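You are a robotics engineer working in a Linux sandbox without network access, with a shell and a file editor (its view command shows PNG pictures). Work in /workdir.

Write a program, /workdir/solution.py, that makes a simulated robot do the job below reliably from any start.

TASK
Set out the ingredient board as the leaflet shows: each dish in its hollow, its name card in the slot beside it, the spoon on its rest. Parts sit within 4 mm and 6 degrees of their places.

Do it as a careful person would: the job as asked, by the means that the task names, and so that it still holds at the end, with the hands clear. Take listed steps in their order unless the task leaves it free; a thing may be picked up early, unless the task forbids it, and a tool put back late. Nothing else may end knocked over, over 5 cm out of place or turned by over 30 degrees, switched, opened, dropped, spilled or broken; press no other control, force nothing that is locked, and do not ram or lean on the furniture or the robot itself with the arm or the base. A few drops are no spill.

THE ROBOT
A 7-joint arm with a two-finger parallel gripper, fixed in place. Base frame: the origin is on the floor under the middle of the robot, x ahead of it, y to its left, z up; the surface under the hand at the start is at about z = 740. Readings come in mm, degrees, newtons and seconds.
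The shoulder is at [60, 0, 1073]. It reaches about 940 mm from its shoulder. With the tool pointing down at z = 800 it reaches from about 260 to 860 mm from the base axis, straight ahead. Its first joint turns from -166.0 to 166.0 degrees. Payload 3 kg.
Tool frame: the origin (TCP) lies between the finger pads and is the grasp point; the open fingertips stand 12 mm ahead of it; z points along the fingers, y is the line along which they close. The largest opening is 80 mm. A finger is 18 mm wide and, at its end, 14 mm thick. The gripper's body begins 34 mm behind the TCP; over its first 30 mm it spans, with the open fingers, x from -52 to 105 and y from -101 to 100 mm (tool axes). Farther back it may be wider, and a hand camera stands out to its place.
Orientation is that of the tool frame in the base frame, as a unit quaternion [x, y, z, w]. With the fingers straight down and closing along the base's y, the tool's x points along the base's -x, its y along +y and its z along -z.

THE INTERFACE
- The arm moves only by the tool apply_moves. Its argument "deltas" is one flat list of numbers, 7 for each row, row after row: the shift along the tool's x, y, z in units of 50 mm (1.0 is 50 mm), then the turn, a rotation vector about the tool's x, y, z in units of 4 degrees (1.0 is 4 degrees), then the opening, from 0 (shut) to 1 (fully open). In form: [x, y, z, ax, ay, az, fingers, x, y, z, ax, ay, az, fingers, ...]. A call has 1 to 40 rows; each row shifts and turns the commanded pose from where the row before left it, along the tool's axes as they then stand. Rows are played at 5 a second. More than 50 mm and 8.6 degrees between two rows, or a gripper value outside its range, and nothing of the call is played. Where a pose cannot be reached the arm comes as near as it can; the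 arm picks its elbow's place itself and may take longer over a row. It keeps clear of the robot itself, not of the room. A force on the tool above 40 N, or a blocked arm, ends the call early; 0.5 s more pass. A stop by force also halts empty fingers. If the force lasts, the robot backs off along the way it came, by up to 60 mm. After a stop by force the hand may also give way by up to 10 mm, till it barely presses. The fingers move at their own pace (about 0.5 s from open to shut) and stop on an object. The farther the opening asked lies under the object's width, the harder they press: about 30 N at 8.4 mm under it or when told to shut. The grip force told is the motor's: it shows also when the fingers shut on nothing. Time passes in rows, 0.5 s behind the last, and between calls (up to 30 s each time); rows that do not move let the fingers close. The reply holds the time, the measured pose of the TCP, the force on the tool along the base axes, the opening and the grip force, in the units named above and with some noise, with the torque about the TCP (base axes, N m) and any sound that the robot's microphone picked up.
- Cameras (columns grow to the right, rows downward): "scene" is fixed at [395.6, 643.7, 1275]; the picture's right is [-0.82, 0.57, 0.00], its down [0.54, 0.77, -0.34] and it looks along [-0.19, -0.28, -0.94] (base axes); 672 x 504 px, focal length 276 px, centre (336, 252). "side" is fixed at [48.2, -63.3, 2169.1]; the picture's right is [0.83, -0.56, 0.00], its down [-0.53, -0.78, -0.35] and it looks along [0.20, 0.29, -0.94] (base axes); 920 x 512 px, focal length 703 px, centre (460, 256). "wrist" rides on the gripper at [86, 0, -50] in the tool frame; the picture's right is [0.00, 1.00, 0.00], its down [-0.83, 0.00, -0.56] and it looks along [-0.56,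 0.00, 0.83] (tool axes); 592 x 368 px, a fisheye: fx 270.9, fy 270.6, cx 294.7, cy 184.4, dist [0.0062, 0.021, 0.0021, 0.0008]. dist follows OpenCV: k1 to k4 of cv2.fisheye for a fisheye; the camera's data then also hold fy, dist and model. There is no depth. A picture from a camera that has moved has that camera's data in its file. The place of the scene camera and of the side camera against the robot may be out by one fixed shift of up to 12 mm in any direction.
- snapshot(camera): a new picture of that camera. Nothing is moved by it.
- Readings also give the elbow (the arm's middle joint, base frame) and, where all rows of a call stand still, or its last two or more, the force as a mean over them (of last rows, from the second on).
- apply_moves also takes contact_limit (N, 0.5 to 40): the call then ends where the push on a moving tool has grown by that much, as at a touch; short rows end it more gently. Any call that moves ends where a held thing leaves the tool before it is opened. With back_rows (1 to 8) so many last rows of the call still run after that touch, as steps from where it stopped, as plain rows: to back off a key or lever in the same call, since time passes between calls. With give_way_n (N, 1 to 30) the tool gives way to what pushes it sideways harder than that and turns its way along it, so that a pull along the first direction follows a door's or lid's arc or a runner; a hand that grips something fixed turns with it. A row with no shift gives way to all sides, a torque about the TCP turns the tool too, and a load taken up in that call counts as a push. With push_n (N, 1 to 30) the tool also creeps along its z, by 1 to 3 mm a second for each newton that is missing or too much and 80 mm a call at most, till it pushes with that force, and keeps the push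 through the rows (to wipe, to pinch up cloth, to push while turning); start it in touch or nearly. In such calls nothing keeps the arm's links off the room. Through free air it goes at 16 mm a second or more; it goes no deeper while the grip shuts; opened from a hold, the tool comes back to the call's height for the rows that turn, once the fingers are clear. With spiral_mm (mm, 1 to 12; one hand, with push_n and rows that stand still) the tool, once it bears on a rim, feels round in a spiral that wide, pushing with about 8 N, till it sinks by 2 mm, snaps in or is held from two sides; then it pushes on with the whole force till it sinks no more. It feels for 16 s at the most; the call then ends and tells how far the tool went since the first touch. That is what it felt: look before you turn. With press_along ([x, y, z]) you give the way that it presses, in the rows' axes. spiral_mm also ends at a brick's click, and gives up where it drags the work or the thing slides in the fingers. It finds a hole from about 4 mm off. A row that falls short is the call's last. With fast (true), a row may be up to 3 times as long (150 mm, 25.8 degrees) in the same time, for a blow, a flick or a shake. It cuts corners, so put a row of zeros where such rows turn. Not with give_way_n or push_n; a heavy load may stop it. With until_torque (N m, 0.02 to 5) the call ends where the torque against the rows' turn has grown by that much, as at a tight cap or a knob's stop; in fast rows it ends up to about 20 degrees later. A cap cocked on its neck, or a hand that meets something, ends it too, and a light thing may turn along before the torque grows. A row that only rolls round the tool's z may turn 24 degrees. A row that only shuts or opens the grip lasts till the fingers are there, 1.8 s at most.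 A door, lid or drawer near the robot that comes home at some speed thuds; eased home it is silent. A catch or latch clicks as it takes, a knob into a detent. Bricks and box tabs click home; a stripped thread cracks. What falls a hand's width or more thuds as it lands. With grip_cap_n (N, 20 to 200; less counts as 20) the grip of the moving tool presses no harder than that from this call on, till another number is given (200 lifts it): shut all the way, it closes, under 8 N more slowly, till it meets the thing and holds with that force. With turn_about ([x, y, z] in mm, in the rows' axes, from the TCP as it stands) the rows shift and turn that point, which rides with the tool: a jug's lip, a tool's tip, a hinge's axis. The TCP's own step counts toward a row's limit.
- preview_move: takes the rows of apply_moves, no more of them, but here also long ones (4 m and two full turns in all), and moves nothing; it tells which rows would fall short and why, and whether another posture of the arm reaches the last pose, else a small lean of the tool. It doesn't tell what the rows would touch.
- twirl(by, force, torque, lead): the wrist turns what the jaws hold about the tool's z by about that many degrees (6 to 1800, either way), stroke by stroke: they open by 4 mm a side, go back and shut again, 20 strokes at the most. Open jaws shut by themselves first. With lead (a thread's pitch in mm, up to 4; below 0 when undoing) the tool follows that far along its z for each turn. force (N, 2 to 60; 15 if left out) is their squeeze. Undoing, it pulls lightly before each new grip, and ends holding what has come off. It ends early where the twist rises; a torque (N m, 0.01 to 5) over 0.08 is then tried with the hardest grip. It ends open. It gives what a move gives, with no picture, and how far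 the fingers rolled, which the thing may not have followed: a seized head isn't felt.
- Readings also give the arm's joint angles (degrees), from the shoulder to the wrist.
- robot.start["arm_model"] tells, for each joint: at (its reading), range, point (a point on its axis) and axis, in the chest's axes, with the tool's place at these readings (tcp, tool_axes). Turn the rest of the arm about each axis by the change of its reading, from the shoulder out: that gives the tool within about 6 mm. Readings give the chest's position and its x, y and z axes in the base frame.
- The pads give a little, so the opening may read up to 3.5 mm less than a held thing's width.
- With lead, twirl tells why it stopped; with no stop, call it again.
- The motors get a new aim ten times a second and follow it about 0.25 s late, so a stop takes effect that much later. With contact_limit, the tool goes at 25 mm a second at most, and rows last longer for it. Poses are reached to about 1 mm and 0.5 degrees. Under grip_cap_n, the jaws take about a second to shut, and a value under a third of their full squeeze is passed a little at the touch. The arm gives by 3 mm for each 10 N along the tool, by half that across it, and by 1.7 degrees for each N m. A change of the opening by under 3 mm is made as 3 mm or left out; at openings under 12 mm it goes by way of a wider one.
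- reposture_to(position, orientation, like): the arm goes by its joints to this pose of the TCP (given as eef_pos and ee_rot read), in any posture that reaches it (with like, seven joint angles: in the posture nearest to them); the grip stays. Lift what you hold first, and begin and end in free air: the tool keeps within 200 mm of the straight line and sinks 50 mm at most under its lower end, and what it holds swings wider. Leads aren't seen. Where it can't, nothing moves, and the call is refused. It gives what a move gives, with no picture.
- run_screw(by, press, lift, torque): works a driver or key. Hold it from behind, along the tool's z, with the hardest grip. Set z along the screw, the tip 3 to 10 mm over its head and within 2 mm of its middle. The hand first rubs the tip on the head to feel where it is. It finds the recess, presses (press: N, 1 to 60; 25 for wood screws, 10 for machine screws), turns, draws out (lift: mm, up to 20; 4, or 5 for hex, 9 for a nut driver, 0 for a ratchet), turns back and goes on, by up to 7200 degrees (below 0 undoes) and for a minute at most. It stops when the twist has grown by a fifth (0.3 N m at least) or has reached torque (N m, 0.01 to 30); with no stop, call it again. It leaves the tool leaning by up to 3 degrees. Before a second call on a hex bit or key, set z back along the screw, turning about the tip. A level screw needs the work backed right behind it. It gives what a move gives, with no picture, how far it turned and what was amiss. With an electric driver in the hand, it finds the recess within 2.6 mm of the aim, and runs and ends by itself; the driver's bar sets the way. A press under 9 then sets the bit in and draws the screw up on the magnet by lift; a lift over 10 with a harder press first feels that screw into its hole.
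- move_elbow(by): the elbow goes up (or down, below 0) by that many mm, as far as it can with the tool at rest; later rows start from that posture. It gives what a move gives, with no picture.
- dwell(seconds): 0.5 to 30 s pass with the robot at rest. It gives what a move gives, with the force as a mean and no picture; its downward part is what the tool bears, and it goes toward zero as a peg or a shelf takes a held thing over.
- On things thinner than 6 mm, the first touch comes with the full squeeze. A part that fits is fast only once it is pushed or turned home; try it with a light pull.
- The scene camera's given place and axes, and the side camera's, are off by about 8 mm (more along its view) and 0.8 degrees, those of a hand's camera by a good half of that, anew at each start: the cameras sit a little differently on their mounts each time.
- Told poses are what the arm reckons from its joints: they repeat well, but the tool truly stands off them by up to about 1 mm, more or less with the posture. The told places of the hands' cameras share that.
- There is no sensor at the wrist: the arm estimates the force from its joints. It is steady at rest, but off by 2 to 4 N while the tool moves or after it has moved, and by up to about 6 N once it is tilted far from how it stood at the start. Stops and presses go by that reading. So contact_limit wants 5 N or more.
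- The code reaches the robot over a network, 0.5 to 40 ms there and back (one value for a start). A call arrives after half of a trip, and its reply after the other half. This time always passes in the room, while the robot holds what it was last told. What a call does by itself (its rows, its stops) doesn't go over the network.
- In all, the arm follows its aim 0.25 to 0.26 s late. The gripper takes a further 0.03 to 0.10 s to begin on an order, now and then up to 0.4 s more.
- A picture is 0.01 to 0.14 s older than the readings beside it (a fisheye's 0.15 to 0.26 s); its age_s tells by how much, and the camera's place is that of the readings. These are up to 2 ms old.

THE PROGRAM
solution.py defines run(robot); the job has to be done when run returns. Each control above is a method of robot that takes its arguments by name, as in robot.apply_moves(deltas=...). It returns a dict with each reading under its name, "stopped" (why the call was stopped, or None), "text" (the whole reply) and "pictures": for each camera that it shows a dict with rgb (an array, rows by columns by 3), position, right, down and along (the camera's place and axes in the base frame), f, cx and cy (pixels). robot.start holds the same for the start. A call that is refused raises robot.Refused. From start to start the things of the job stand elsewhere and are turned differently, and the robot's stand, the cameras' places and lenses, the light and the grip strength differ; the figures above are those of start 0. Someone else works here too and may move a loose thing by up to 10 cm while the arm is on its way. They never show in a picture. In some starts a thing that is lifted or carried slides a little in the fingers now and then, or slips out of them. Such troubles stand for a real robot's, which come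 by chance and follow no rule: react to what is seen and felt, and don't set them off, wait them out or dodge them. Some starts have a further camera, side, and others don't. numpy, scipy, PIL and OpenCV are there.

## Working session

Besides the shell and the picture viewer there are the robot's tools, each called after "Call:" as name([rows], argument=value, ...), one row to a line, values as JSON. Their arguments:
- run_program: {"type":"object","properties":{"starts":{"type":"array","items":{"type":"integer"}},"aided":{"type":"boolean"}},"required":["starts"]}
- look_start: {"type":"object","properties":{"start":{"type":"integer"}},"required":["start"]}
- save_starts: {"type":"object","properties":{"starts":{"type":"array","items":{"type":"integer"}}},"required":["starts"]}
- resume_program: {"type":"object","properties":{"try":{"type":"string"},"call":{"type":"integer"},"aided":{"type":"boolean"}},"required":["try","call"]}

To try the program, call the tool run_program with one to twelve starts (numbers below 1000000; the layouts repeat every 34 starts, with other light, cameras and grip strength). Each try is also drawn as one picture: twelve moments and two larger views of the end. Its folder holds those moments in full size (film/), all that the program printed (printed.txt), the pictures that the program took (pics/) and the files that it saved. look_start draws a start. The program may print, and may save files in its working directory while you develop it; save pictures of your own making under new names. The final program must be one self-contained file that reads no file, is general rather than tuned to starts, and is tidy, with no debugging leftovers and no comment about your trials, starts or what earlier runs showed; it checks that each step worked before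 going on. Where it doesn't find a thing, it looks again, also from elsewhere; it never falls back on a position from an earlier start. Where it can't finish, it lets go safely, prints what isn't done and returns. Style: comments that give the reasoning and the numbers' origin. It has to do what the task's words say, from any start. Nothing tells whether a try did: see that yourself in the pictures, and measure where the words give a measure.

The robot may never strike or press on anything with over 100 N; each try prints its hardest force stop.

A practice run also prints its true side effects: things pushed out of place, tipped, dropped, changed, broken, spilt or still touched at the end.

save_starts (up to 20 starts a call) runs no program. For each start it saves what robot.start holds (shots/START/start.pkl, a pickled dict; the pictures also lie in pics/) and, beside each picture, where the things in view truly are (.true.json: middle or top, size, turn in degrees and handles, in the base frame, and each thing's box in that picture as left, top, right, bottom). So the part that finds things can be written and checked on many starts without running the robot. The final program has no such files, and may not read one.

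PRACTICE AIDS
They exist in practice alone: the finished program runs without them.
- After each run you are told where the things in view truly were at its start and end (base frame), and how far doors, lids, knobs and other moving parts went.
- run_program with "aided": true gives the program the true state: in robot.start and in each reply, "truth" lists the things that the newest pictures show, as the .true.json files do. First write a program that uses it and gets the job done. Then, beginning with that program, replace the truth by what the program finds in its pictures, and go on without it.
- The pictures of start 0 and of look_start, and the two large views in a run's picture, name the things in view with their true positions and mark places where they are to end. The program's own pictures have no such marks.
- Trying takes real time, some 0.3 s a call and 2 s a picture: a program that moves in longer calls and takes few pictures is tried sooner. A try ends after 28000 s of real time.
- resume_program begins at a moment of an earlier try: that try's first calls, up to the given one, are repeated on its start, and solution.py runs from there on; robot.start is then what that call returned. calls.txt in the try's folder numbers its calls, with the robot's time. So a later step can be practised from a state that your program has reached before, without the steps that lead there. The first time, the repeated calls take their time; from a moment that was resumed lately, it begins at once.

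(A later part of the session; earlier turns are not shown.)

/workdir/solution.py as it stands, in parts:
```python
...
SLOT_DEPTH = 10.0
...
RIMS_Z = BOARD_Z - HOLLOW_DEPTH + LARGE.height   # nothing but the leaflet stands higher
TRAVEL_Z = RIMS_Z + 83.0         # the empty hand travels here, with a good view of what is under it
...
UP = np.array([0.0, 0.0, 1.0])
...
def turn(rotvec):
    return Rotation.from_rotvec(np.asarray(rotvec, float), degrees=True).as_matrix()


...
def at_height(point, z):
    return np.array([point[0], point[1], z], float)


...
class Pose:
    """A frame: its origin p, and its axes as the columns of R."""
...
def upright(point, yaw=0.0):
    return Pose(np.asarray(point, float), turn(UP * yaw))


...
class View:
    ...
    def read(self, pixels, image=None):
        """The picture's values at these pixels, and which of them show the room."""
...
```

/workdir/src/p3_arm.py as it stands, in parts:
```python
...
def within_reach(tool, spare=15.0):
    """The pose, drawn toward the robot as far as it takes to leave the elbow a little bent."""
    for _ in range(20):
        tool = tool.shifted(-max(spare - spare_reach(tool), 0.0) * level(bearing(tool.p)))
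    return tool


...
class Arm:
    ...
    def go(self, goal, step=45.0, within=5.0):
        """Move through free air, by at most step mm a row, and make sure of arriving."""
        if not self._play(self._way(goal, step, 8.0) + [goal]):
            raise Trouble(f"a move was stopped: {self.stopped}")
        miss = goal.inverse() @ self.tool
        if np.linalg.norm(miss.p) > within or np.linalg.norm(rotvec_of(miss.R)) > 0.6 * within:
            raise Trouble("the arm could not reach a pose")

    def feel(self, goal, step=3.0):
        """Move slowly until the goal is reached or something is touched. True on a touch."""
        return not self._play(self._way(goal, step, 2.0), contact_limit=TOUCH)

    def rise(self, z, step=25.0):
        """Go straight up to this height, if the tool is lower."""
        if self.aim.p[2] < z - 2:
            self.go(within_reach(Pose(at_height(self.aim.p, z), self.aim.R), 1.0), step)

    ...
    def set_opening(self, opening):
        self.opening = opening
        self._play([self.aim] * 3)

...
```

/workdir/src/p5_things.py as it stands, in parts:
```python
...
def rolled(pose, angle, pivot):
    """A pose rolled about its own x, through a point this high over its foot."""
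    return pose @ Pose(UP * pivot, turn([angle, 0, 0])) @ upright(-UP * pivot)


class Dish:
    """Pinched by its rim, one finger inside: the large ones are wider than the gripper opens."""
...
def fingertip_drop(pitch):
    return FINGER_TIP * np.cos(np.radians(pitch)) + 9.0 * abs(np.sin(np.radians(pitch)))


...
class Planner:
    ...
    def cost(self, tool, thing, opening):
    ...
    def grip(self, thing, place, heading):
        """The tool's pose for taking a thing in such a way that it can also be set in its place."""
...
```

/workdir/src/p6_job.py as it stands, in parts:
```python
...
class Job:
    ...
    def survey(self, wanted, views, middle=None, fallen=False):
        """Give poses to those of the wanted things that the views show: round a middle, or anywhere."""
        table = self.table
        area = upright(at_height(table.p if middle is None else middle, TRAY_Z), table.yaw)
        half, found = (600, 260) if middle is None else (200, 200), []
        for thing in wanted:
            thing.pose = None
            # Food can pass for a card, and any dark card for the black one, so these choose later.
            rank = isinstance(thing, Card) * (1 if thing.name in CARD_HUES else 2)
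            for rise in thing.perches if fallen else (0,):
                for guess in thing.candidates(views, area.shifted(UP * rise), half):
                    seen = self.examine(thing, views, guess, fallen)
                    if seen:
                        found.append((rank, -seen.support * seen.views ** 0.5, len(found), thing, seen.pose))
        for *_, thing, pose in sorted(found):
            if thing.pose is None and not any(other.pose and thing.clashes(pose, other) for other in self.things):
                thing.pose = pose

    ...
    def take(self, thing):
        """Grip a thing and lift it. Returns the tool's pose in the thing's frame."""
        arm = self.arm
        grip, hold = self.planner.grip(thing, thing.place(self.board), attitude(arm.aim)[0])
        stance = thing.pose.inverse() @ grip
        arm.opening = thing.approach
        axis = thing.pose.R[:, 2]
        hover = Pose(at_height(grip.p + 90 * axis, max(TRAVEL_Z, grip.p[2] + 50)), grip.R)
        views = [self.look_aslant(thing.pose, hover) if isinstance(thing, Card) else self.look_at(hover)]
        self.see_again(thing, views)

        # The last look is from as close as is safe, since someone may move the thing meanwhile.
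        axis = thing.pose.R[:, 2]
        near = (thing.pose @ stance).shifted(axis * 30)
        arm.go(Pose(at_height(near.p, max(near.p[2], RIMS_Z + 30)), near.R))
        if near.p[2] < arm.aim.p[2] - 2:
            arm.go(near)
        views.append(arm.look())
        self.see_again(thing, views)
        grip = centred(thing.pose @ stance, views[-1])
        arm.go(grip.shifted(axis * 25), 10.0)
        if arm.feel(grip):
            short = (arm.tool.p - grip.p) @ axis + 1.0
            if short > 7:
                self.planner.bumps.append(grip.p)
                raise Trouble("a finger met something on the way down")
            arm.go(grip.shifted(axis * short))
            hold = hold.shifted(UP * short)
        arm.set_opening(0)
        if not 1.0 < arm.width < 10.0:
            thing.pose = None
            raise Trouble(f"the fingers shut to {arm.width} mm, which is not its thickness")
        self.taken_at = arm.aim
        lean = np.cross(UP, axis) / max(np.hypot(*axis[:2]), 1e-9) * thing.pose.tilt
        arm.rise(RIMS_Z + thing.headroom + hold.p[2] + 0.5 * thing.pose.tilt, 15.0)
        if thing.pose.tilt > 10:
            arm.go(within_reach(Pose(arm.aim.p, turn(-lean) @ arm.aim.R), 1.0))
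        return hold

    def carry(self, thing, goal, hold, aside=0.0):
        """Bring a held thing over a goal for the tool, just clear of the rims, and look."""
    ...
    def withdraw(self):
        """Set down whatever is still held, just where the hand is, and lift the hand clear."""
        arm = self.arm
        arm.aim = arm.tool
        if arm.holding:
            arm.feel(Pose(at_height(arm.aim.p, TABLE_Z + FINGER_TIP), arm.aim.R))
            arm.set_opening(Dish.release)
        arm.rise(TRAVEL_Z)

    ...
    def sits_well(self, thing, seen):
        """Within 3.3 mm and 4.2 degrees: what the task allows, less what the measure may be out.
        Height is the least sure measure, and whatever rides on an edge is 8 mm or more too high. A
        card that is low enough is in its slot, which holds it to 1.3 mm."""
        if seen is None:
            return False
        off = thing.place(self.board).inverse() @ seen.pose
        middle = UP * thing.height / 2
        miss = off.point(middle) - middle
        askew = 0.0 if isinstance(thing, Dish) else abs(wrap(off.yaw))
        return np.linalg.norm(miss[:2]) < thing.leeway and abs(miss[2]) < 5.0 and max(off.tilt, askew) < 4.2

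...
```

```bash
cd /workdir && cat src/p4a_board.py src/p4b_outline.py
```

```text
# ---------------------------------------------------------------------------------------------
# Seeing the board and the leaflet
# ---------------------------------------------------------------------------------------------

def rough_board(views):
    """The board to within some 15 mm and 5 degrees, but for a half turn: the red-brown oblong."""
    step = 10.0
    frame = upright([450.0, 0.0, BOARD_Z])
    evidence = 0.0
    for view in views:
        rgb, seen = view.plan(frame, 700, 1100, step, cv2.GaussianBlur(view.rgb, (0, 0), 1.0))
        hue = hues(rgb)
        # About 0.28 on the board and near 0 on the yellower trays, the table and the arm. Dark
        # cupboards are as red as the board, so what is very dark is left out.
        redness = hue[..., 0] - 0.5 * hue[..., 1]
        lit = rgb.max(-1) > 50
        evidence = evidence + seen * np.where(lit, np.clip((redness - 0.13) / 0.08, -0.4, 1), -0.2)
    evidence = np.asarray(evidence / len(views), np.float32)
    grid = plan_grid(320, 320, step)
    best = (-np.inf, None)
    for yaw in range(0, 180, 3):
        outside = (np.abs(grid @ turn(UP * yaw))[..., :2] - BOARD_HALF).max(-1)
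        kernel = np.clip(-outside / step, -1, 1) * (outside < 40)
        score = cv2.filter2D(evidence, -1, (kernel / (kernel > 0).sum()).astype(np.float32),
                             borderType=cv2.BORDER_CONSTANT)
        if score.max() > best[0]:
            best = (score.max(), upright(frame.point(plan_point(score.shape, peak(score), step)), yaw))
    return best[1]


def darkness(red, size):
    """How much darker than its surroundings a mark narrower than size pixels is, from 0 to 1."""
    around = ndimage.uniform_filter(ndimage.grey_closing(ndimage.gaussian_filter(red, 1), size), 5)
    return 1.0 - red / np.maximum(around, 1.0)


def match_slots(view, rough):
    """The board's pose near a rough one by its pattern of slots, which also tells its front."""
    step = 2.0
    rgb, seen = view.plan(rough, 340, 290, step)
    dark = darkness(rgb[..., 0], (7, 1)) * ndimage.binary_erosion(seen, iterations=4)
    bars = ndimage.uniform_filter(dark, (2, 22))
    # A bar counts only if it ends: long dark edges do not. The spread allows for the scale being
    # a few percent out before the camera is calibrated.
    bars -= 0.5 * (np.roll(bars, 26, 1) + np.roll(bars, -26, 1))
    bars = ndimage.gaussian_filter(ndimage.maximum_filter(np.clip(bars, 0, 0.3), 5), 1.5)
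    shifts = plan_grid(100, 100, step)
    best = (-np.inf, None)
    for yaw in np.concatenate([np.arange(-10, 10.1), np.arange(170, 190.1)]):
        score = 0.0
        for x, y in SLOTS.values():
            place = (shifts + turn(UP * yaw) @ [x, y, 0.0]) / step
            score = score + ndimage.map_coordinates(
                bars, [place[..., 1] + bars.shape[0] // 2, place[..., 0] + bars.shape[1] // 2], order=1)
        if score.max() > best[0]:
            best = (score.max(), rough @ upright(shifts[peak(score)], yaw))
    return best[1]


def slot_frame(board, name):
    return board @ upright([*SLOTS[name], 0.0])


def slot_ends(view, slot, search):
    """The pixels of the two ends of an empty slot within search mm of a frame, or None."""
    step = 0.25
    rgb, seen = view.plan(slot, SLOT_LENGTH / 2 + search + 4, search + 7, step)
    dark = darkness(rgb[..., 0], (41, 1))
    bar = ndimage.uniform_filter(dark, (14, 192), mode="constant")
    mid, reach = np.array(dark.shape) // 2, int(search / step)
    window = bar[mid[0] - reach:mid[0] + reach + 1, mid[1] - reach:mid[1] + reach + 1]
    row, col = mid - reach + peak(window)
    if window.max() < 0.25 or not seen[row - 20:row + 21, col - 108:col + 109].all():
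        return None
    across = []                  # the dark line's middle in the slot's left and right half
    for start in (col - 84, col):
        profile = dark[row - 20:row + 21, start:start + 84].mean(1)
        weight = np.clip(profile - profile.min() - 0.35 * np.ptp(profile), 0, None)
        across.append(row - 20 + np.average(np.arange(41), weights=weight + 1e-9))
    along = dark[row - 6:row + 7].mean(0)
    half = np.median(along[col - 80:col + 80]) / 2
    ends = []
    for way in (-1, 1):
        k = col + 70 * way
        while 0 < k < len(along) - 1 and along[k] > half:
            k += way
        ends.append(k - way * (half - along[k]) / max(along[k - way] - along[k], 1e-3))
    if abs((ends[1] - ends[0]) * step - SLOT_LENGTH) > 3.5:
        return None
    slope = (across[1] - across[0]) / 84
    return view.project(slot.point([plan_point(dark.shape, (np.mean(across) + slope * (k - col), k), step)
                                    for k in ends]))


def slot_as_seen(view, slot):
    """A slot's frame, shifted by the millimetre or so that this view shows it off, or None."""
    found = slot_ends(view, slot, 3.0)
    if found is None:
        return None
    fit = least_squares(lambda x: (view.project(slot.nudged([x[0], x[1], 0, 0, 0, x[2]]).point(SLOT_ENDS))
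                                   - found).ravel(), np.zeros(3)).x
    return slot.nudged([fit[0], fit[1], 0, 0, 0, 0]) if np.abs(fit).max() < 2.8 else None


def pad_tips(opening):
    return (np.array(PAD_TIP) + [0, opening / 2, 0]) * [[1, -1, 1], [1, 1, 1]]


def pad_tips_as_seen(views):
    """Where the pads' tips show, in the tool's axes. In several views they stay put while the room
    behind them moves; in a single one only their y is sure, where black meets the white finger."""
    view, steps = views[0], np.arange(-4, 4.01, 0.1)
    shade = np.median([np.sqrt(view.rgb.mean(-1)) for view in views], 0).astype(np.float32)
    found = pad_tips(view.opening)
    for k, tip in enumerate(pad_tips(view.opening)):
        outward = np.array([0.0, np.sign(tip[1]), 0.0])
        for across, along in ((outward, UP), (UP, outward)):
            points = tip + steps[:, None, None] * across - np.linspace(3, 6, 7)[:, None] * along
            profile = view.sample(view.tool.point(points), shade)[0].mean(1)
            found[k] += across * steps[np.argmax(ndimage.gaussian_filter1d(profile, 4, order=1))]
    return found


def centred(tool, view):
    """A tool pose that allows for the jaws meeting up to 1 mm beside the TCP, as this view shows."""
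    beside = np.clip(pad_tips_as_seen([view])[:, 1].mean(), -1.3, 1.3)
    return tool.shifted(-beside * tool.R[:, 1])


def fit_board(views, board, mount=None, names=NAMES, searches=(12, 5, 3)):
    """Fit the board, and the hand camera's mount error unless it is given, to the slots seen.

    The arm's own errors of about 1 mm would pass for errors of the mount, so the last round also
    ties the camera to the fingers. Returns the board, the mount error and how many sightings of
    slots agree with the two.
    """
    calibrate = mount is None
    mount = np.zeros(6) if calibrate else mount
    agreeing = 0
    for search in searches:
        sightings = [(view, name, slot_ends(view.mount(mount), slot_frame(board, name), search))
                     for view in views for name in names]
        sightings = [s for s in sightings if s[2] is not None]
        if len(sightings) < 2:
            return board, mount, 0
        first, weight = views[0], 10.0 * (calibrate and search == searches[-1])
        pads = first.project(first.tool.point(pad_tips_as_seen(views)))

        def unpack(x):
            return board.nudged([x[0], x[1], 0, 0, 0, x[2]]), mount + x[3:] * calibrate

        def misses(x):
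            pose, error = unpack(x)
            pixels = [view.project(slot_frame(pose, name).point(SLOT_ENDS), view.told.nudged(error)) - found
                      for view, name, found in sightings]
            # Weak pulls, scaled to 0.2 px of picture noise, keep what the views leave open near the
            # told values: 6 mm and 0.5 degrees in the mount.
            fingers = first.project(first.tool.point(pad_tips(first.opening)), first.told.nudged(error)) - pads
            return np.concatenate([np.ravel(pixels), weight * fingers.ravel(),
                                   error * np.repeat([0.03, 0.4], 3), 1e-3 * x])

        fit = least_squares(misses, np.zeros(9), loss="soft_l1", f_scale=0.5)
        board, mount = unpack(fit.x)
        agreeing = int((np.abs(fit.fun[:4 * len(sightings)]).reshape(-1, 4).max(1) < 1.5).sum())
    for view in views:
        view.mount(mount)
    return board, mount, agreeing


def leaflet_frame(foot, yaw):
    """The sheet's frame: x along its foot from the left, y up the sheet, z toward the reader."""
    return upright(at_height(foot, TRAY_Z), yaw) @ Pose(np.zeros(3), turn([90 - LEAFLET_LEAN, 0, 0]))


def find_leaflet(view, table):
    """The leaflet's frame behind the board, by its dark pictures on white paper, or None."""
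    inside, outside = [], []
    for left, right, bottom, top in LEAFLET_PANELS:
        for t in np.linspace(0.1, 0.9, 5):
            x, y = left + t * (right - left), bottom + t * (top - bottom)
            for edge, out in (((x, bottom), (0, -1)), ((x, top), (0, 1)),
                              ((left, y), (-1, 0)), ((right, y), (1, 0))):
                inside.append([*(np.array(edge) - 4.0 * np.array(out)), 0.0])
                outside.append([*(np.array(edge) + 4.0 * np.array(out)), 0.0])
    pairs = np.array([inside, outside])
    shade = np.log(cv2.GaussianBlur(view.rgb[..., 2], (0, 0), 1.0) + 8.0)

    def contrast(feet, yaw):
        points = leaflet_frame(np.zeros(3), table.yaw + yaw).point(pairs)
        values, seen = view.sample(points + (table.point(feet) * [1, 1, 0])[:, None, None], shade)
        return (np.clip(values[:, 1] - values[:, 0], -0.3, 0.8) * seen.all(1)).mean(-1)

    best, around = (-np.inf, None, None), (np.array([-210.0, 260.0, 0.0]), 0.0)
    for half_x, half_y, step, yaws in ((160, 130, 7.0, np.arange(-24, 25, 2.0)),
                                       (8, 8, 1.0, np.arange(-2, 2.1, 0.5))):
        feet = plan_grid(half_x, half_y, step).reshape(-1, 3) + around[0]
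        for yaw in yaws + around[1]:
            score = contrast(feet, yaw)
            if score.max() > best[0]:
                best = (score.max(), feet[score.argmax()], yaw)
        around = best[1:]
    return leaflet_frame(table.point(best[1]), table.yaw + best[2]) if best[0] > 0.35 else None



# ---------------------------------------------------------------------------------------------
# Seeing the loose things: a rough place from a plan view, then a fit of the outline
# ---------------------------------------------------------------------------------------------

def likeness(hue, first, second, tolerance):
    """1 for a hue on the line between two hues, falling off over the tolerance beside it."""
    first, way = np.array(first, np.float32), np.subtract(second, first, dtype=np.float32)
    along = np.clip((hue - first) @ way / max(way @ way, 1e-9), 0, 1)
    apart = np.linalg.norm(hue - first - along[..., None] * way, axis=-1)
    return (1.0 / (1.0 + (apart / tolerance) ** 4)).astype(np.float32)


def merged_plan(views, images, frame, half, step):
    """The mean of the views' images, laid onto a frame's xy plane; 0 where no view sees it."""
    plans = [view.plan(frame, *half, step, image) for view, image in zip(views, images)]
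    count = sum(seen.astype(np.float32) for _, seen in plans)
    return sum(values * seen for values, seen in plans) / np.maximum(count, 1)


def matched(plan, inside, outside):
    """The plan's mean under one mask less its mean under another, at each place."""
    kernel = inside / inside.sum() - outside / max(outside.sum(), 1)
    return cv2.filter2D(plan, -1, kernel.astype(np.float32), borderType=cv2.BORDER_CONSTANT)


def best_places(scores, yaws, frame, step, count):
    """The highest peaks of score plans, one plan for each yaw, as poses at least 25 mm apart."""
    scores = np.asarray(scores)
    score, which = scores.max(0), scores.argmax(0)
    peaks = np.argwhere((score == ndimage.maximum_filter(score, int(50 / step))) & (score > 0))
    peaks = sorted(map(tuple, peaks), key=lambda index: -score[index])[:count]
    return [frame @ upright(plan_point(score.shape, index, step), yaws[which[index]]) for index in peaks]


def dark_line(profiles):
    """How clearly a dark line 3 mm wide lies at each place along brightness profiles."""
    smooth = ndimage.gaussian_filter1d(profiles, 0.6 / PROFILE_STEP, axis=1)
    side = int(3.0 / PROFILE_STEP)
    depth = np.minimum(np.roll(smooth, side, 1), np.roll(smooth, -side, 1)) - smooth
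    return np.tanh(np.maximum(depth - 0.03, 0) / 0.45)


def colour_edge(profiles):
    """How clearly a colour ends, going outward, at each place along profiles of its likeness."""
    return np.maximum(-ndimage.gaussian_filter1d(profiles, 0.8 / PROFILE_STEP, axis=1, order=1), -0.03) * 8.0


@dataclass
class Sighting:
    pose: Pose
    support: float               # the mean clearness of the outline where it is in view, 0 to 1
    views: float                 # how many whole outlines the views show between them


def best_views(thing, views, pose):
    """The views that have a thing's outline in full and look down on it, if there are such. From
    over 52 degrees aside a glass rim no longer shows dark."""
    views = [view for view in views
             if view.sample(pose.point(thing.outline(pose.local(view.pose.p))[0]))[1].mean() > 0.7] or views
    cameras = [pose.local(view.pose.p) for view in views]
    return [view for view, (x, y, z) in zip(views, cameras) if np.hypot(x, y) < 1.3 * z] or views


def fit_outline(thing, views, pose, spread, pivot=None, hidden=0.0):
    """Move a pose till the thing's outline lies best on what the views show.

    spread is how far the pose may be out: three shifts and three turns in the axes of pivot, which
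    is the thing's own frame if left out. The outline's lowest part, up to hidden, is not used.
    Profiles are read across the outline once a round, and many small moves are scored on them.
    """
    pivot, spread = pivot or pose, np.asarray(spread, float)
    start, move, random = pivot.inverse() @ pose, np.zeros(6), np.random.default_rng(0)
    images = [thing.image(view) for view in views]
    places = np.arange(-18, 18.01, PROFILE_STEP)
    for scales in ((1.0, 1.0, 0.5, 0.25), (0.25, 0.12, 0.06), (0.06, 0.03, 0.015)):
        frame = pivot.nudged(move)
        pose, clearness, levers, total = frame @ start, [], [], 0
        for view, image in zip(views, images):
            points, along, outward = thing.outline(pose.local(view.pose.p))
            used = points[:, 2] >= hidden
            points, along, outward = pose.point(points[used]), along[used] @ pose.R.T, outward[used] @ pose.R.T
            across = np.cross(along, points - view.pose.p)
            across *= (np.where((across * outward).sum(1) < 0, -1, 1) / np.linalg.norm(across, axis=1))[:, None]
            profiles, seen = view.sample(points[:, None] + places[:, None] * across[:, None], image)
            seen = ndimage.minimum_filter1d(seen, int(5 / PROFILE_STEP), axis=1)
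            kept = seen[:, len(places) // 2]
            clearness.append((thing.edge(profiles) * seen)[kept])
            levers.append(np.hstack([across @ frame.R, np.radians(np.cross(points - frame.p, across) @ frame.R)])[kept])
            total += len(points)
        clearness, levers = np.concatenate(clearness), np.concatenate(levers)
        if len(levers) < 6:
            return Sighting(pose, 0.0, 0.0)
        change, rows = np.zeros(6), np.arange(len(levers))
        for scale in scales:
            trials = change + np.vstack([np.zeros(6), random.normal(size=(700, 6)) * spread * scale])
            index = np.clip(trials @ levers.T, -15, 15) / PROFILE_STEP + len(places) // 2
            low, part = index.astype(int), index % 1
            support = (clearness[rows, low] * (1 - part) + clearness[rows, low + 1] * part).mean(1)
            best = np.argmax(support - 0.006 * (((move + trials) / np.maximum(spread, 1e-9)) ** 2).sum(1))
            change = trials[best]
        move = move + change
    pose = pivot.nudged(move) @ start
    # Made square again, since rounding errors would treble with each fit that starts from the last.
    return Sighting(Pose(pose.p, turn(rotvec_of(pose.R))), float(support[best]), len(views) * len(levers) / total)
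```

```bash
cd /workdir && cat src/p5_things.py; cat dev/spy.py; cat dev/drop.py
```

```text
# ---------------------------------------------------------------------------------------------
# The things to be set out. Each has its frame in the middle of its foot, with z up.
# ---------------------------------------------------------------------------------------------

def box_gap(points, low, high):
    """The distance of points from a box; below 0 inside it."""
    beyond = np.maximum(np.asarray(low) - points, points - np.asarray(high))
    return np.linalg.norm(np.maximum(beyond, 0), axis=-1) + np.minimum(beyond.max(-1), 0)


def rolled(pose, angle, pivot):
    """A pose rolled about its own x, through a point this high over its foot."""
    return pose @ Pose(UP * pivot, turn([angle, 0, 0])) @ upright(-UP * pivot)


class Dish:
    """Pinched by its rim, one finger inside: the large ones are wider than the gripper opens."""
    approach, release, drop, headroom = 24.0, 16.0, 0.0, 20.0
    least_support, seated_support, hidden = 0.35, 0.3, 0.0
    standing, fallen, seated = (4, 4, 1, 0, 0, 0), (7, 7, 7, 12, 12, 0), (3, 3, 0.7, 1.2, 1.2, 0)
    perches, leeway = (0, 20, 40), 3.3

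    def __init__(self, name):
        self.name, self.label, self.size, self.pose = name, f"{name} dish", SIZES[name], None
        self.height = self.pivot = self.size.height

    def place(self, board):
        return board @ upright([*HOLLOWS[self.name], -HOLLOW_DEPTH])

    def gap(self, points):
        q = self.pose.local(points)
        flat = np.stack([np.hypot(q[..., 0], q[..., 1]), q[..., 2]], -1)
        return box_gap(flat, (-np.inf, -np.inf), (self.size.radius, self.size.height))

    def holds(self):
        """(cost, the tool in the thing's frame). The TCP is 6 mm under the rim: 3 mm deeper the
        inner finger would meet the food."""
        pinch = np.array([self.size.radius - 3.0, 0.0, self.size.height - 6.0])
        return [(0.15 * abs(pitch), Pose(pinch, leaning(pointing_down(side, pitch), level(180), LEANS[self.name])))
                for side in (90, -90) for pitch in (0, 15, -15, 30)]

    def stances(self, pose, picking):
        """(cost, pose) for the poses that are as good as this one."""
        return [(0.0, pose @ upright(np.zeros(3), yaw)) for yaw in range(0, 360, 10)]

    def guesses(self, pose, spread):
        """The poses from which to fit the outline."""
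        return [pose]

    def falls(self, pose):
        """How it may lie after a fall at this spot: propped by its foot at any lean."""
        middle = UP * self.height / 2
        return [Pose(pose.point(middle), leaning(pose.R, level(way), lean)) @ upright(-middle)
                for lean, way in [(0, 0), *product((25, 48), range(0, 360, 45))]]

    def clashes(self, pose, other):
        """Whether another thing rules this pose out. A fallen dish can sit inside another."""
        return isinstance(other, Dish) and np.linalg.norm(other.pose.p - pose.p) < 15

    def held(self, view, hold):
        """A slide along the fingers is felt on setting down, and the hollow centres the dish."""
        return hold

    edge = staticmethod(dark_line)

    def image(self, view):
        return view.shade

    def outline(self, camera):
        """Points on the outline as a camera at this place sees it, its direction and its outside."""
        outward = np.array([level(angle) for angle in range(0, 360, 5)])
        return outward * self.size.line_radius + UP * self.size.line_height, np.cross(UP, outward), outward

    def has_its_colour(self, views, pose):
        """Whether a dish at this pose holds its food. Hues vary by 0.05; two foods differ by 0.17 or more."""
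        disc = plan_grid(30, 30, 3).reshape(-1, 3)
        disc = disc[np.linalg.norm(disc, axis=1) < 0.45 * self.size.radius] + UP * self.size.height / 2
        samples = np.concatenate([rgb[seen] for rgb, seen in (view.sample(pose.point(disc)) for view in views)])
        return (len(samples) >= 15
                and np.linalg.norm(hues(samples.mean(0)) - views[0].board_hue - FOOD_HUES[self.name]) < 0.11)

    def candidates(self, views, area, half):
        """Poses where there is food of this colour, in pieces, with a dark ring round it."""
        step, size = 2.5, self.size
        radius = np.linalg.norm(plan_grid(70, 70, step), axis=-1)
        middle, apart = radius < 0.5 * size.radius, np.abs(radius - size.line_radius)
        dark = [np.minimum(cv2.morphologyEx(view.shade, cv2.MORPH_BLACKHAT, np.ones((9, 9))), 0.6) for view in views]
        rim, food = (area.shifted(UP * height) for height in (size.line_height, size.height / 2))
        ring = matched(merged_plan(views, dark, rim, half, step), apart < 2, (apart > 3.5) & (apart < 6.5))
        pieces = matched(merged_plan(views, dark, food, half, step), middle, 0 * middle)
        rgb = np.stack([matched(merged_plan(views, [view.rgb[..., k] for view in views], food, half, step),
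                                middle, 0 * middle) for k in range(3)], -1)
        colour = likeness(hues(np.maximum(rgb, 0)) - views[0].board_hue, *[FOOD_HUES[self.name]] * 2, 0.13)
        return best_places([colour * (np.maximum(ring, 0) + 0.3 * np.minimum(pieces, 0.12))], [0], area, step, 3)


class Card:
    """Held by its faces. The hand may pitch in the card's plane to reach far."""
    approach, release, drop, headroom = 18.0, 7.8, 5.0, 45.0
    loose = 4.3                  # an opening that frees the card but lets it lean by only 1.5 degrees
    pitches = (0, 10, -10, 20, -20, 30, 40, 48)
    least_support, seated_support, hidden, height, pivot = 0.35, 0.42, 13.0, CARD[2], 10.0
    standing, fallen, seated = (3, 4, 0, 0, 0, 3), (6, 6, 8, 15, 15, 15), (1.5, 1.5, 1, 4, 1, 1)
    perches, leeway = (0,), 4.5

    def __init__(self, name):
        self.name, self.label, self.pose = name, f"{name} card", None

    def place(self, board):
        return slot_frame(board, self.name).shifted(-UP * SLOT_DEPTH)

    def outward(self, board):
        """The direction across its slot that leads away from its dish."""
        return board.R[:, 1] * np.sign(SLOTS[self.name][1] - HOLLOWS[self.name][1])

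    def gap(self, points):
        return box_gap(self.pose.local(points), (-CARD[0] / 2, -CARD[1] / 2, 0), (CARD[0] / 2, CARD[1] / 2, CARD[2]))

    def holds(self):
        """With the TCP 5 mm under the top the whole pads bear. A hold higher up or off the middle
        leaves more room beside the dish and the leaflet."""
        return [(0.15 * abs(pitch) + 1.0 * (5 - depth) + 0.5 * abs(x),
                 Pose(np.array([x, 0.0, CARD[2] - depth]), pointing_down(0, pitch)))
                for depth in (5, 2, -1) for x in (0, 13, -13) for pitch in self.pitches]

    def stances(self, pose, picking):
        """A slot leaves a card 8 degrees of play. Let go at over 3.5, it would not stand upright."""
        rolls = (0, 2.5, -2.5, 5, -5) if picking else (0, 1.5, -1.5)
        return [((3.0 if picking else 6.0) * abs(roll), rolled(pose @ upright(np.zeros(3), yaw), roll, SLOT_DEPTH - 3 if picking else 2))
                for yaw in (0, 180) for roll in rolls]

    def guesses(self, pose, spread):
        """A leaning card shows other edges than an upright one, so a fit is begun from each."""
        return [rolled(pose, roll, SLOT_DEPTH / 2) for roll in ((0, -7, 7) if spread[3] else (0,))]

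    def falls(self, pose):
        return [pose]

    def clashes(self, pose, other):
        return other.gap(pose.point(UP * self.height / 2)) < 6

    edge = staticmethod(colour_edge)

    def image(self, view):
        if self.name in CARD_HUES:
            return likeness(view.hue, *CARD_HUES[self.name])
        # The black card: its top is grey and its faces are dark, both against lit wood.
        around = cv2.blur(cv2.dilate(cv2.blur(view.shade, (7, 7)), np.ones((25, 25))), (25, 25))
        grey = np.clip(-view.hue.sum(-1), -0.3, 0.5)
        black = np.clip((np.minimum(around - view.shade, 1.2) + 0.9 * grey - 0.55) / 0.4, 0, 1)
        return black * likeness(view.hue, (-0.28, -0.2), (-0.05, 0.1), 0.28)

    def outline(self, camera):
        """The card's edges that lie between a face turned to the camera and one turned away."""
        half, axes = np.array(CARD) / 2 + [0, CARD_BLUR, 0], np.eye(3)
        camera, rows = camera - UP * half[2], []
        for k, (i, j) in enumerate(((1, 2), (0, 2), (0, 1))):
            for a, b in ((1, 1), (1, -1), (-1, 1), (-1, -1)):
                if (a * camera[i] > half[i]) != (b * camera[j] > half[j]):
                    outward = a * axes[i] + b * axes[j]
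                    # The short edges count thrice: seen edge-on, they alone fix where the card ends.
                    for t in np.linspace(-0.9, 0.9, 12) if k != 1 else (-0.2, 0.0, 0.2):
                        rows.append(((outward + t * axes[k] + UP) * half, axes[k], outward))
        return np.array(rows).transpose(1, 0, 2)

    def candidates(self, views, area, half):
        """Upright poses, square to the table, with the card's colour above and below its name."""
        step = 2.0
        x, y = np.abs(plan_grid(40, 40, step)[..., :2]).transpose(2, 0, 1)
        images = [self.image(view) for view in views]
        plan = sum(merged_plan(views, images, area.shifted(UP * z), half, step) for z in (CARD[2] - 3, self.hidden + 1))
        score = matched(plan, (x < 22) & (y < 3), (x > 27) & (x < 36) & (y < 6))
        return best_places([score], [0], area, step, 4)

    def end_shift(self, view, pose):
        """How far along its x the held card's near end lies from that of this pose, or None.

        The camera sees the card edge-on. Going down its near edge, the first change of colour is
        its corner. From nearly overhead that edge is too narrow, and the top's end serves.
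        """
        camera = pose.local(view.pose.p)
        near, away = np.sign(camera[0]), abs(camera[0]) - CARD[0] / 2
        shifts = np.arange(-7, 16, 0.1)
        if away * CARD[2] / (camera[2] - CARD[2]) > 8:
            line = [[near * CARD[0] / 2, 0, -s * camera[2] / (away - min(s, away / 2))] for s in shifts]
        else:
            line = [[near * (CARD[0] / 2 + s), 0, CARD[2] - 0.5] for s in shifts]
        points = np.array(line)[:, None] + [[0, y, 0] for y in (-0.6, -0.2, 0.2, 0.6)]
        # On square roots the grain is the same for all colours: under 0.6, and a corner over 1.
        profile = view.sample(pose.point(points), np.sqrt(view.rgb))[0].mean(1)
        change = 10 * np.linalg.norm(ndimage.gaussian_filter1d(profile, 4, axis=0, order=1), axis=1)
        corners = shifts[(change > 0.7) & (change == ndimage.maximum_filter1d(change, 5)) & (shifts > -5)]
        return near * corners[0] if len(corners) else None


class Spoon:
    """Held across its handle, between the two forks that it lies in."""
    approach, release, drop, headroom = 26.0, 16.0, 0.0, 25.0
    least_support, seated_support, hidden, height, pivot = 0.38, 0.4, -np.inf, SPOON_THICK, 0.0
    standing, fallen, seated = (3, 3, 1, 0, 0, 4), (4, 4, 6, 0, 5, 5), (3, 2, 1, 0, 1.5, 2)
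    perches, leeway = (0, 20, 40), 2.8

    def __init__(self):
        self.name, self.label, self.pose = "spoon", "spoon", None

    def place(self, board):
        return board @ upright([*REST, REST_RISE])

    def gap(self, points):
        half = SPOON_BOWL[2]
        return box_gap(self.pose.local(points), (-SPOON_HALF, -half, -10), (SPOON_HALF, half, SPOON_THICK + 2))

    def holds(self):
        """The forks stand at -43 and 14 along it, and it hangs best from near its middle. The
        fingers' lowest corners reach 4.5 mm under the handle, and stay 2.5 over the tray."""
        return [(0.15 * abs(pitch) + 0.5 * abs(x),
                 Pose(np.array([x, 0.0, fingertip_drop(pitch) - 4.5]), pointing_down(side, pitch)))
                for x in (-3, -24) for side in (0, 180) for pitch in (0, 10, -10, 20, -20, 30)]

    def stances(self, pose, picking):
        return [(0.0, pose)]

    def guesses(self, pose, spread):
        return [pose, pose @ upright(np.zeros(3), 180)]

    def falls(self, pose):
        return [pose]

    def clashes(self, pose, other):
        return other.gap(pose.point(UP * self.height / 2)) < 6

    def held(self, view, hold):
        """The hold as a view of the held spoon shows it."""
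        seen = fit_outline(self, [view], view.tool @ hold.inverse(), (3, 0, 1, 0, 1, 0), view.tool, self.hidden)
        return seen.pose.inverse() @ view.tool if seen.support > 0.55 else hold

    edge = staticmethod(colour_edge)

    def image(self, view):
        return likeness(view.hue, *SPOON_HUES)

    def outline(self, camera):
        middle, length, width = SPOON_BOWL
        rows = [([x, side * SPOON_HANDLE / 2, SPOON_THICK / 2], level(0), level(90 * side))
                for x in np.linspace(-60, 24, 18) for side in (-1, 1)]
        rows += [([-SPOON_HALF, y, SPOON_THICK / 2], level(90), level(180)) for y in (-1.5, 0, 1.5)]
        for angle in range(-150, 151, 10):
            outward = level(angle) / [length, width, 1]
            rows.append((level(angle) * [length, width, 0] + [middle, 0, SPOON_THICK], np.cross(UP, outward), outward))
        return np.array(rows, float).transpose(1, 0, 2)

    def candidates(self, views, area, half):
        step, yaws = 2.0, np.arange(0, 360, 6)
        plan = merged_plan(views, [self.image(view) for view in views], area.shifted(UP * 11), half, step)
        scores = []
        for yaw in yaws:
            x, y = (plan_grid(72, 72, step) @ turn(UP * yaw))[..., :2].transpose(2, 0, 1)
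            beyond = np.minimum(np.maximum(np.abs(x) - SPOON_HALF, np.abs(y) - SPOON_HANDLE / 2),
                                (np.hypot((x - SPOON_BOWL[0]) / SPOON_BOWL[1], y / SPOON_BOWL[2]) - 1) * SPOON_BOWL[2])
            scores.append(matched(plan, beyond < 0, (beyond > 3) & (beyond < 9)))
        return best_places(scores, yaws, area.shifted(UP * SPOON_RISE), step, 3)


def fingertip_drop(pitch):
    return FINGER_TIP * np.cos(np.radians(pitch)) + 9.0 * abs(np.sin(np.radians(pitch)))


# ---------------------------------------------------------------------------------------------
# Choosing how to hold a thing
# ---------------------------------------------------------------------------------------------

def box_points(low, high, spacing):
    axes = [np.linspace(a, b, int(np.ceil((b - a) / spacing)) + 1) for a, b in zip(low, high)]
    return np.stack(np.meshgrid(*axes), -1).reshape(-1, 3)


# The hand's underside and upper rim and the hand camera's housing, in the tool's axes. All that
# stands on the table is widest at its foot or open to above, so a hand that is clear at the end of
# a straight descent is clear all the way.
HAND = np.concatenate([box_points((-52, -101, -34), (32, 101, -34), 10),
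                       box_points((-52, -101, -126), (32, 101, -126), 45),
                       box_points((60, -25, -75), (105, 25, -30), 13)])


def finger_points(opening):
    return np.array([[x, side * (opening / 2 + y), z] for side in (-1, 1) for x in (-9, 0, 9)
                     for y, z in ((0, 12), (7, 12), (14, 12), (14, 3), (14, -2), (14.3, -6), (18.3, -10.6), (21.2, -15), (27, -24))])


class Planner:
    """Weighs tool poses by the arm's reach and by the room that the hand has."""

    def __init__(self, things):
        self.things, self.leaflet = things, None
        self.bumps = []              # grips at which a finger met something that is not modelled here

    def leaflet_gap(self, tool):
        if self.leaflet is None:
            return np.inf
        points = tool.point(np.concatenate([HAND, finger_points(16.0)]))
        return box_gap(self.leaflet.local(points), (0, 0, -100), (*LEAFLET, 0)).min()

    def clearance(self, tool, thing, opening):
        hand = tool.point(HAND)
        points = np.concatenate([hand, tool.point(finger_points(opening))])
        gaps = [self.leaflet_gap(tool), hand[:, 2].min() - (BOARD_Z + 16)]  # the spoon rest is that high
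        gaps += [other.gap(points).min() for other in self.things if other is not thing
                 and other.pose is not None and np.linalg.norm(other.pose.p - tool.p) < 230]
        return min(gaps)

    def cost(self, tool, thing, opening):
        reach, roll = spare_reach(tool), spare_roll(tool)
        if reach < 1.5 or roll < 8:
            return np.inf
        gap = self.clearance(tool, thing, opening)
        cramped = ARM_FOLDED + 60 - (ARM_STRETCH - reach)
        return (max(0.0, 20 - reach) ** 2 / 15 + max(0.0, cramped) ** 2 / 150 + max(0.0, 50 - roll) ** 2 / 150
                + max(0.0, 14 - gap) ** 2 / 10 + 8 * max(0.0, 3 - gap))

    def stance(self, thing, pose, hold, picking, heading):
        """Of the poses as good as this one, the best for a hold, and its cost. A leaning thing is
        best taken with the hand upright, and turning far from the present heading counts a little."""
        options = []
        for cost, stance in thing.stances(pose if picking else pose.shifted(UP * thing.drop), picking):
            tool = stance @ hold
            opening = thing.approach if picking else thing.release
            cost += sum(max(0.0, 40 - 2 * np.linalg.norm(tool.p - bump)) for bump in self.bumps) * picking
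            cost += max(self.cost(tool.shifted(back * stance.R[:, 2]), thing, opening)
                        for back in ((0, 30) if pose.tilt > 10 else (0,)))
            options.append((stance, cost + 0.5 * (tool.tilt - hold.tilt) + 0.01 * abs(attitude(tool)[0] - heading)))
        return min(options, key=lambda option: option[1])

    def press(self, card, top, heading):
        """The tool's pose for pressing the shut fingertips on a card's top edge, given as a frame."""
        options = []
        for x, yaw, pitch in product((0, 14, -14), (0, 180), card.pitches):
            tool = top @ Pose(np.array([x, 0.0, fingertip_drop(pitch)]), pointing_down(yaw, pitch))
            options.append((0.15 * abs(pitch) + 0.2 * abs(x) + self.cost(tool, card, 0.0)
                            + 0.01 * abs(attitude(tool)[0] - heading), tool))
        return min(options, key=lambda option: option[0])[1]

    def grip(self, thing, place, heading):
        """The tool's pose for taking a thing in such a way that it can also be set in its place."""
        options = []
        for cost, hold in thing.holds():
            stance, picking = self.stance(thing, thing.pose, hold, True, heading)
            _, placing = self.stance(thing, place, hold, False, attitude(stance @ hold)[0])
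            options.append((cost + picking + placing, stance @ hold, hold))
        cost, tool, hold = min(options, key=lambda option: option[0])
        if not np.isfinite(cost):
            raise Trouble("it is out of reach")
        return tool, hold


import pickle, json
def tname(t): return {'Dish':t.name+' portion dish','Card':t.name+' name card','Spoon':'pointing spoon'}[type(t).__name__]
class Spy:
    def __init__(s,robot):
        s.r=robot; s.start=robot.start; s.n=0; s.T={t['name']:t for t in robot.start.get('truth',[])}; s.stack=[]; s.thing=None; s.log=[]; s.Refused=robot.Refused; s.last=robot.start; s.notes=[]; s.job=None; s.inhand=None
    @property
    def tag(s): return '/'.join(s.stack)+(' '+s.thing.label if s.thing else '')
    def __getattr__(s,k):
        f=getattr(s.r,k)
        def g(**kw):
            r=f(**kw); s.n+=1
            if k=='reposture_to': print('  repost',s.n,s.last['joint angles'],r['joint angles'])
            if 'eef_pos' in r: s.last=r
            tool=Pose(np.array(s.last['eef_pos']),Rotation.from_quat(s.last['ee_rot']).as_matrix())
            cur=tname(s.thing) if s.thing else None
            held=cur if s.job and s.job.arm.opening==0 and 'straighten' not in s.tag else None
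            for t in [t for t in r.get('truth',[]) if 'tilt' in t]:
                o=s.T.get(t['name']); s.T[t['name']]=t
                if t['name']==held:
                    h=tool.local(t['centre'])
                    if s.inhand is not None and 2.9<np.abs(h-s.inhand).max()<30: print('  ~~ slide',s.n,s.tag,(h-s.inhand).round().tolist(),'tilt',t['tilt'],'w',s.last['gripper_width'])
                    s.inhand=h
                elif o and (np.abs(np.subtract(o['centre'],t['centre'])).max()>(2.5 if t['name']!=cur else 6.5) or abs(o['tilt']-t['tilt'])>(1 if t['name']!=cur and (t['centre'][2]>767 or 'card' not in t['name']) else 8)):
                    if s.tag and not ('straighten' in s.tag and t['name']==cur): print('  !!',s.n,s.tag,'|',t['name'],o['centre'],o['yaw'],'->',t['centre'],t['yaw'],'tilt',t['tilt'])
            if not held: s.inhand=None
            if r.get('stopped') and 'as much as was asked' not in str(r['stopped']): print('  stop',s.n,s.tag,r['stopped'][:110])
            s.log.append(dict(n=s.n,k=k,tag=s.tag,held=held,T={a:dict(b) for a,b in s.T.items()},seen=[t['name'] for t in r.get('truth',[])],**{a:s.last[a] for a in ('eef_pos','ee_rot','gripper_width','force','clock','stopped','text')}))
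            return r
        return g
def traced(spy,name):
    f=getattr(Job,name)
    def g(self,*a,**kw):
        spy.job=self; spy.stack.append(name); was=spy.thing
        if name in('set_out','inspect'): spy.thing=a[0]
        if name in('grip_afresh','search') or name=='straighten' and len(spy.stack)>2 or name=='find_board' and spy.n or name=='inspect' and 'review' in spy.stack: print('  >>',spy.n,spy.tag)
        try:
            r=f(self,*a,**kw)
            if name=='find_board': spy.log[-1].update(mount=self.arm.mount,board=(self.board.p,self.board.R))
            if name=='survey':
                for t in a[0]:
                    q=spy.T.get(tname(t))
                    if t.pose is None: print('  survey missed',t.label)
                    elif q and np.linalg.norm(t.pose.point(UP*t.height/2)-q['centre'])>5: print('  survey off',t.label,(t.pose.point(UP*t.height/2)-q['centre']).round(1),round(t.pose.tilt),q['tilt'])
            return r
        finally:
            spy.stack.pop(); spy.thing=was
            if spy.log: spy.log[-1].setdefault('poses',{}).update({t.label:(t.pose.p,t.pose.R) for t in self.things if t.pose is not None})
            if name=='set_out': pickle.dump(spy.log,open('log.pkl','wb'))
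    setattr(Job,name,g)
plain_run=run
def run(robot):
    spy=Spy(robot)
    for n in ('find_board','survey','search','set_out','take','carry','put','insert','grip_afresh','let_go','inspect','straighten','review'): traced(spy,n)
    try: plain_run(spy)
    finally:
        pickle.dump(spy.log,open('log.pkl','wb')); print('calls',spy.n,'clock',spy.last['clock'])

# practice only: let things fall in mid-carry
import random as _random
DROP_KINDS=('Spoon',); ONLY=('Spoon',); TIMES=2
_getattr=Spy.__getattr__
def _dropping(s,k):
    g=_getattr(s,k)
    if k!='apply_moves': return g
    def h(**kw):
        d=kw['deltas']; n=len(d)//7; gone=s.__dict__.setdefault('gone',[])
        if s.stack[-1:]==['carry'] and n>6 and type(s.thing).__name__ in DROP_KINDS and gone.count(s.thing)<TIMES:
            gone.append(s.thing); rnd=_random.Random(hash((n,round(d[0]*1000)))); j=rnd.randrange(2,min(n-2,10) if rnd.random()<.5 else n-2)
            rows=[list(d[7*i:7*i+7]) for i in range(j+2)]
            for r in rows[j:]: r[6]=0.2
            rows+=[[0,0,0,0,0,0,0.2],[0,0,0,0,0,0,0],[0,0,0,0,0,0,0]]
            r=dict(g(deltas=[float(x) for row in rows for x in row])); r['stopped']='practice drop'
            q=s.T[tname(s.thing)]; print('  DROP',s.n,s.thing.label,j,'of',n,q['centre'],'tilt',q['tilt'])
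            return r
        return g(**kw)
    return h
Spy.__getattr__=_dropping
if ONLY:
    _set_out=Job.set_out
    def _only(self,thing):
        if type(thing).__name__ in ONLY: _set_out(self,thing)
    Job.set_out=_only
    _review=Job.review
    Job.review=lambda self: _review(self) if len(self.done)!=getattr(self,'seen_done',0) and not setattr(self,'seen_done',len(self.done)) else None
```

```bash
cd /workdir && cp -r src src_027 && python - <<'EOF'
import re
def sub(path, old, new):
    s=open(path).read(); assert s.count(old)==1,(path,old,s.count(old)); open(path,'w').write(s.replace(old,new))

sub('src/p3_arm.py','''    @property
    def holding(self):''','''    def unclasp(self, least):
        """Open clear of whatever is between the pads, which may be 3.5 mm wider than they read."""
        self.set_opening(max(least, self.width + 9.0))

    @property
    def holding(self):''')

J='src/p6_job.py'
sub(J,'''        arm.opening = thing.approach
        axis = thing.pose.R[:, 2]
        hover = Pose(at_height(grip.p + 90 * axis, max(TRAVEL_Z, grip.p[2] + 50)), grip.R)
''','''        arm.opening = thing.approach
        above = grip.p + 90 * thing.pose.R[:, 2]   # a fallen thing is approached along its own axis
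        hover = Pose(at_height(above, max(TRAVEL_Z, grip.p[2] + 50)), grip.R)
''')
sub(J,'''        if arm.feel(grip):
            short = (arm.tool.p - grip.p) @ axis + 1.0
''','''        if arm.feel(grip):
            # A finger that meets the food near the end of the way still has enough of the rim.
            short = (arm.tool.p - grip.p) @ axis + 1.0
''')
sub(J,'''        if not 1.0 < arm.width < 10.0:
            thing.pose = None
''','''        if not 1.0 < arm.width < 10.0:
            thing.pose = None
            self.planner.bumps.append(grip.p)
''')
sub(J,'''        self.taken_at = arm.aim
        lean = np.cross(UP, axis) / max(np.hypot(*axis[:2]), 1e-9) * thing.pose.tilt
        arm.rise(RIMS_Z + thing.headroom + hold.p[2] + 0.5 * thing.pose.tilt, 15.0)
        if thing.pose.tilt > 10:
            arm.go(within_reach(Pose(arm.aim.p, turn(-lean) @ arm.aim.R), 1.0))
        return hold
''','''        self.taken_at = arm.aim
        # A thing that leans hangs lower by half a millimetre a degree; once clear, it is levelled.
        arm.rise(RIMS_Z + thing.headroom + hold.p[2] + 0.5 * thing.pose.tilt, 15.0)
        if thing.pose.tilt > 10:
            levelling = turn(np.cross(axis, UP) / np.hypot(*axis[:2]) * thing.pose.tilt)
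            arm.go(within_reach(Pose(arm.aim.p, levelling @ arm.aim.R), 1.0))
        return hold
''')
sub(J,'''                thing.pose = None
            arm.set_opening(thing.release)
        arm.rise(TRAVEL_Z)
''','''                thing.pose = None
            arm.unclasp(thing.release)
        arm.rise(TRAVEL_Z)
''')
sub(J,'''            arm.set_opening(Dish.release)
''','''            arm.unclasp(Dish.release)
''')
sub(J,'''        """Within 3.3 mm and 4.2 degrees: what the task allows, less what the measure may be out.
        Height is the least sure measure, and whatever rides on an edge is 8 mm or more too high. A
        card that is low enough is in its slot, which holds it to 1.3 mm."""
''','''        """Within the thing's leeway and 4.2 degrees: what the task allows, less what the measure may
        be out. Height is the least sure measure, but whatever rides on an edge is 8 mm too high."""
''')

T='src/p5_things.py'
sub(T,'''# The things to be set out. Each has its frame in the middle of its foot, with z up.
# ---------------------------------------------------------------------------------------------
''','''# The things to be set out. Each has its frame in the middle of its foot, with z up, and tells:
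#   approach, release   the fingers' opening on the way to it, and on leaving it
#   drop, headroom      how high over its place it is let go, and over the rims it is carried
#   least_support       how clearly its outline has to show; seated_support is that in its place
#   hidden, pivot       the height below which its outline may be covered, and about which it tips
#   standing, fallen, seated   how far a guess of its pose may be out (see fit_outline)
#   perches             the heights over the trays at which it is sought after a fall
#   leeway              how far off its place it may be seen to sit: the task's 4 mm less the
#                       measure's error, but more for a card, which its slot holds to 1.3 mm
# ---------------------------------------------------------------------------------------------
''')
sub(T,'''        return [((3.0 if picking else 6.0) * abs(roll), rolled(pose @ upright(np.zeros(3), yaw), roll, SLOT_DEPTH - 3 if picking else 2))
                for yaw in (0, 180) for roll in rolls]
''','''        price, pivot = (3.0, SLOT_DEPTH - 3) if picking else (6.0, 2.0)
        return [(price * abs(roll), rolled(pose @ upright(np.zeros(3), yaw), roll, pivot))
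                for yaw in (0, 180) for roll in rolls]
''')
sub(T,'''    return np.array([[x, side * (opening / 2 + y), z] for side in (-1, 1) for x in (-9, 0, 9)
                     for y, z in ((0, 12), (7, 12), (14, 12), (14, 3), (14, -2), (14.3, -6), (18.3, -10.6), (21.2, -15), (27, -24))])
''','''    """Points on the fingers' tips and along their backs, in the tool's axes."""
    profile = ((0, 12), (7, 12), (14, 12), (14, 3), (14, -2), (14.3, -6), (18.3, -10.6), (21.2, -15), (27, -24))
    return np.array([[x, side * (opening / 2 + y), z] for side in (-1, 1) for x in (-9, 0, 9) for y, z in profile])
''')
sub(T,'''def fingertip_drop(pitch):
''','''def fingertip_drop(pitch):
    """How far under the TCP the lowest corner of the 18 mm wide fingers lies at this pitch."""
''')
sub(T,'''    def cost(self, tool, thing, opening):
''','''    def cost(self, tool, thing, opening):
        """0 with room all round; it rises within 20 mm of full stretch, 60 mm of being folded,
        50 degrees of the last joint's stop and 14 mm of another thing."""
''')
EOF
./build.sh && python -m pyflakes solution.py 2>&1 | head; awk 'length>120{print FILENAME": "FNR": "length}' solution.py
python - <<'EOF'
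import re,ast
s=open('/workdir/solution.py').read()
t=ast.parse(s)
names=set()
for n in ast.walk(t):
    if isinstance(n,(ast.FunctionDef,ast.ClassDef)): names.add(n.name)
for n in t.body:
    if isinstance(n,ast.Assign):
        for x in ast.walk(n.targets[0]):
            if isinstance(x,ast.Name): names.add(x.id)
    if isinstance(n,(ast.Import,ast.ImportFrom)):
        for a in n.names: names.add(a.asname or a.name)
print([n for n in names if len(re.findall(r'\b'+n+r'\b',s))<2])
EOF
```

```text
1568 solution.py
python3.13: No module named pyflakes
solution.py: 1250: 122
solution.py: 1258: 122
['__matmul__', 'box_corners']
```

```bash
cd /workdir && cat dev/e3.py; cat dev/e23.py; ls runs | tail -30
```

```text
from logs import *
class J(Job):
    def __init__(s): s.not_there=[]
# replay the first survey, reporting weak true sightings and strong false ones
def one(run):
    R=Run(run); E=[e for e in R.snaps if e['tag']==''][1:5]; V=[R.view(e) for e in E]
    j=J(); j.board=R.B; j.things=THINGS; rec={}
    for t in THINGS: t.pose=None
    def ex(t,*a):
        s=Job.examine(j,t,*a)
        if s: rec.setdefault(t,[]).append(s)
        return s
    j.examine=ex; j.survey(THINGS,V); out=[]
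    TT={t:tp(E[-1]['T'][tname(t)]) for t in THINGS}
    for t in THINGS:
        T=TT[t]; d=99 if t.pose is None else np.linalg.norm((t.pose.p-T.p)[:2])
        good=max([s.support*s.views**.5 for s in rec.get(t,[]) if np.linalg.norm((s.pose.p-T.p)[:2])<8]+[0]); bad=max([s.support*s.views**.5 for s in rec.get(t,[]) if min(np.linalg.norm((s.pose.p-q.p)[:2]) for q in TT.values())>=35]+[0])
        if good<0.25 or d>3.5 or bad>0.6*good: out.append(f'{t.label} {good:.2f} d{d:.1f} /{bad:.2f}')
    return f'{run} '+' | '.join(out)
if __name__=='__main__':
    from multiprocessing import Pool
    with Pool(2) as p:
        for l in p.imap(one,[r for a in sys.argv[1:] for r in runs(a)]): print(l)
from logs import *
# end errors against the board pose that the seated cards and the told board give
A=[]
for run in [r for a in sys.argv[1:] for r in runs(a)]:
    L=loadlog(run); B=[Pose(*e['board']) for e in L if 'board' in e][0]
    E=[e for e in L if e['tag']=='review']
    if not E: continue
    T=E[0]['T']; b=T['ingredient board']
    def f(x):
        P=B.nudged([x[0],x[1],0,0,0,x[2]]); r=[*((P.p-b['centre'])[:2]/0.35),wrap(P.yaw-b['yaw'])/0.3]
        for t in THINGS[7:14]:
            e,y,tl=err(t,T,P)
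            if tl<3: r+=[e[0]/0.8,e[1]/0.5]
        return r
    x=least_squares(f,np.zeros(3)).x; P=B.nudged([x[0],x[1],0,0,0,x[2]])
    D=np.array([err(t,T,P)[0][:2] for t in THINGS]); A.append(D); n=np.linalg.norm(D,axis=1)
    print(run,'board',x.round(1),'spoon',D[-1].round(1),'worst',THINGS[n.argmax()].label,D[n.argmax()].round(1),'tilts',[T[tname(t)]['tilt'] for t in THINGS if T[tname(t)]['tilt']>1])
A=np.array(A); print(A.mean(0)[[0,1,2,3,4,5,6,14]].T,A.std(0)[[0,1,2,3,4,5,6,14]].T)
022_start51
022_start52
022_start53
022_start54
022_start55
022_start56
022_start57
023_start55
023_start58
023_start59
023_start60
023_start61
023_start62
023_start64
023_start65
023_start66
023_start67
024_start12
024_start21
024_start4
024_start59
025_start25
025_start38
025_start46
025_start7
026_start17
026_start2
026_start9
027_start17
027_start51
```

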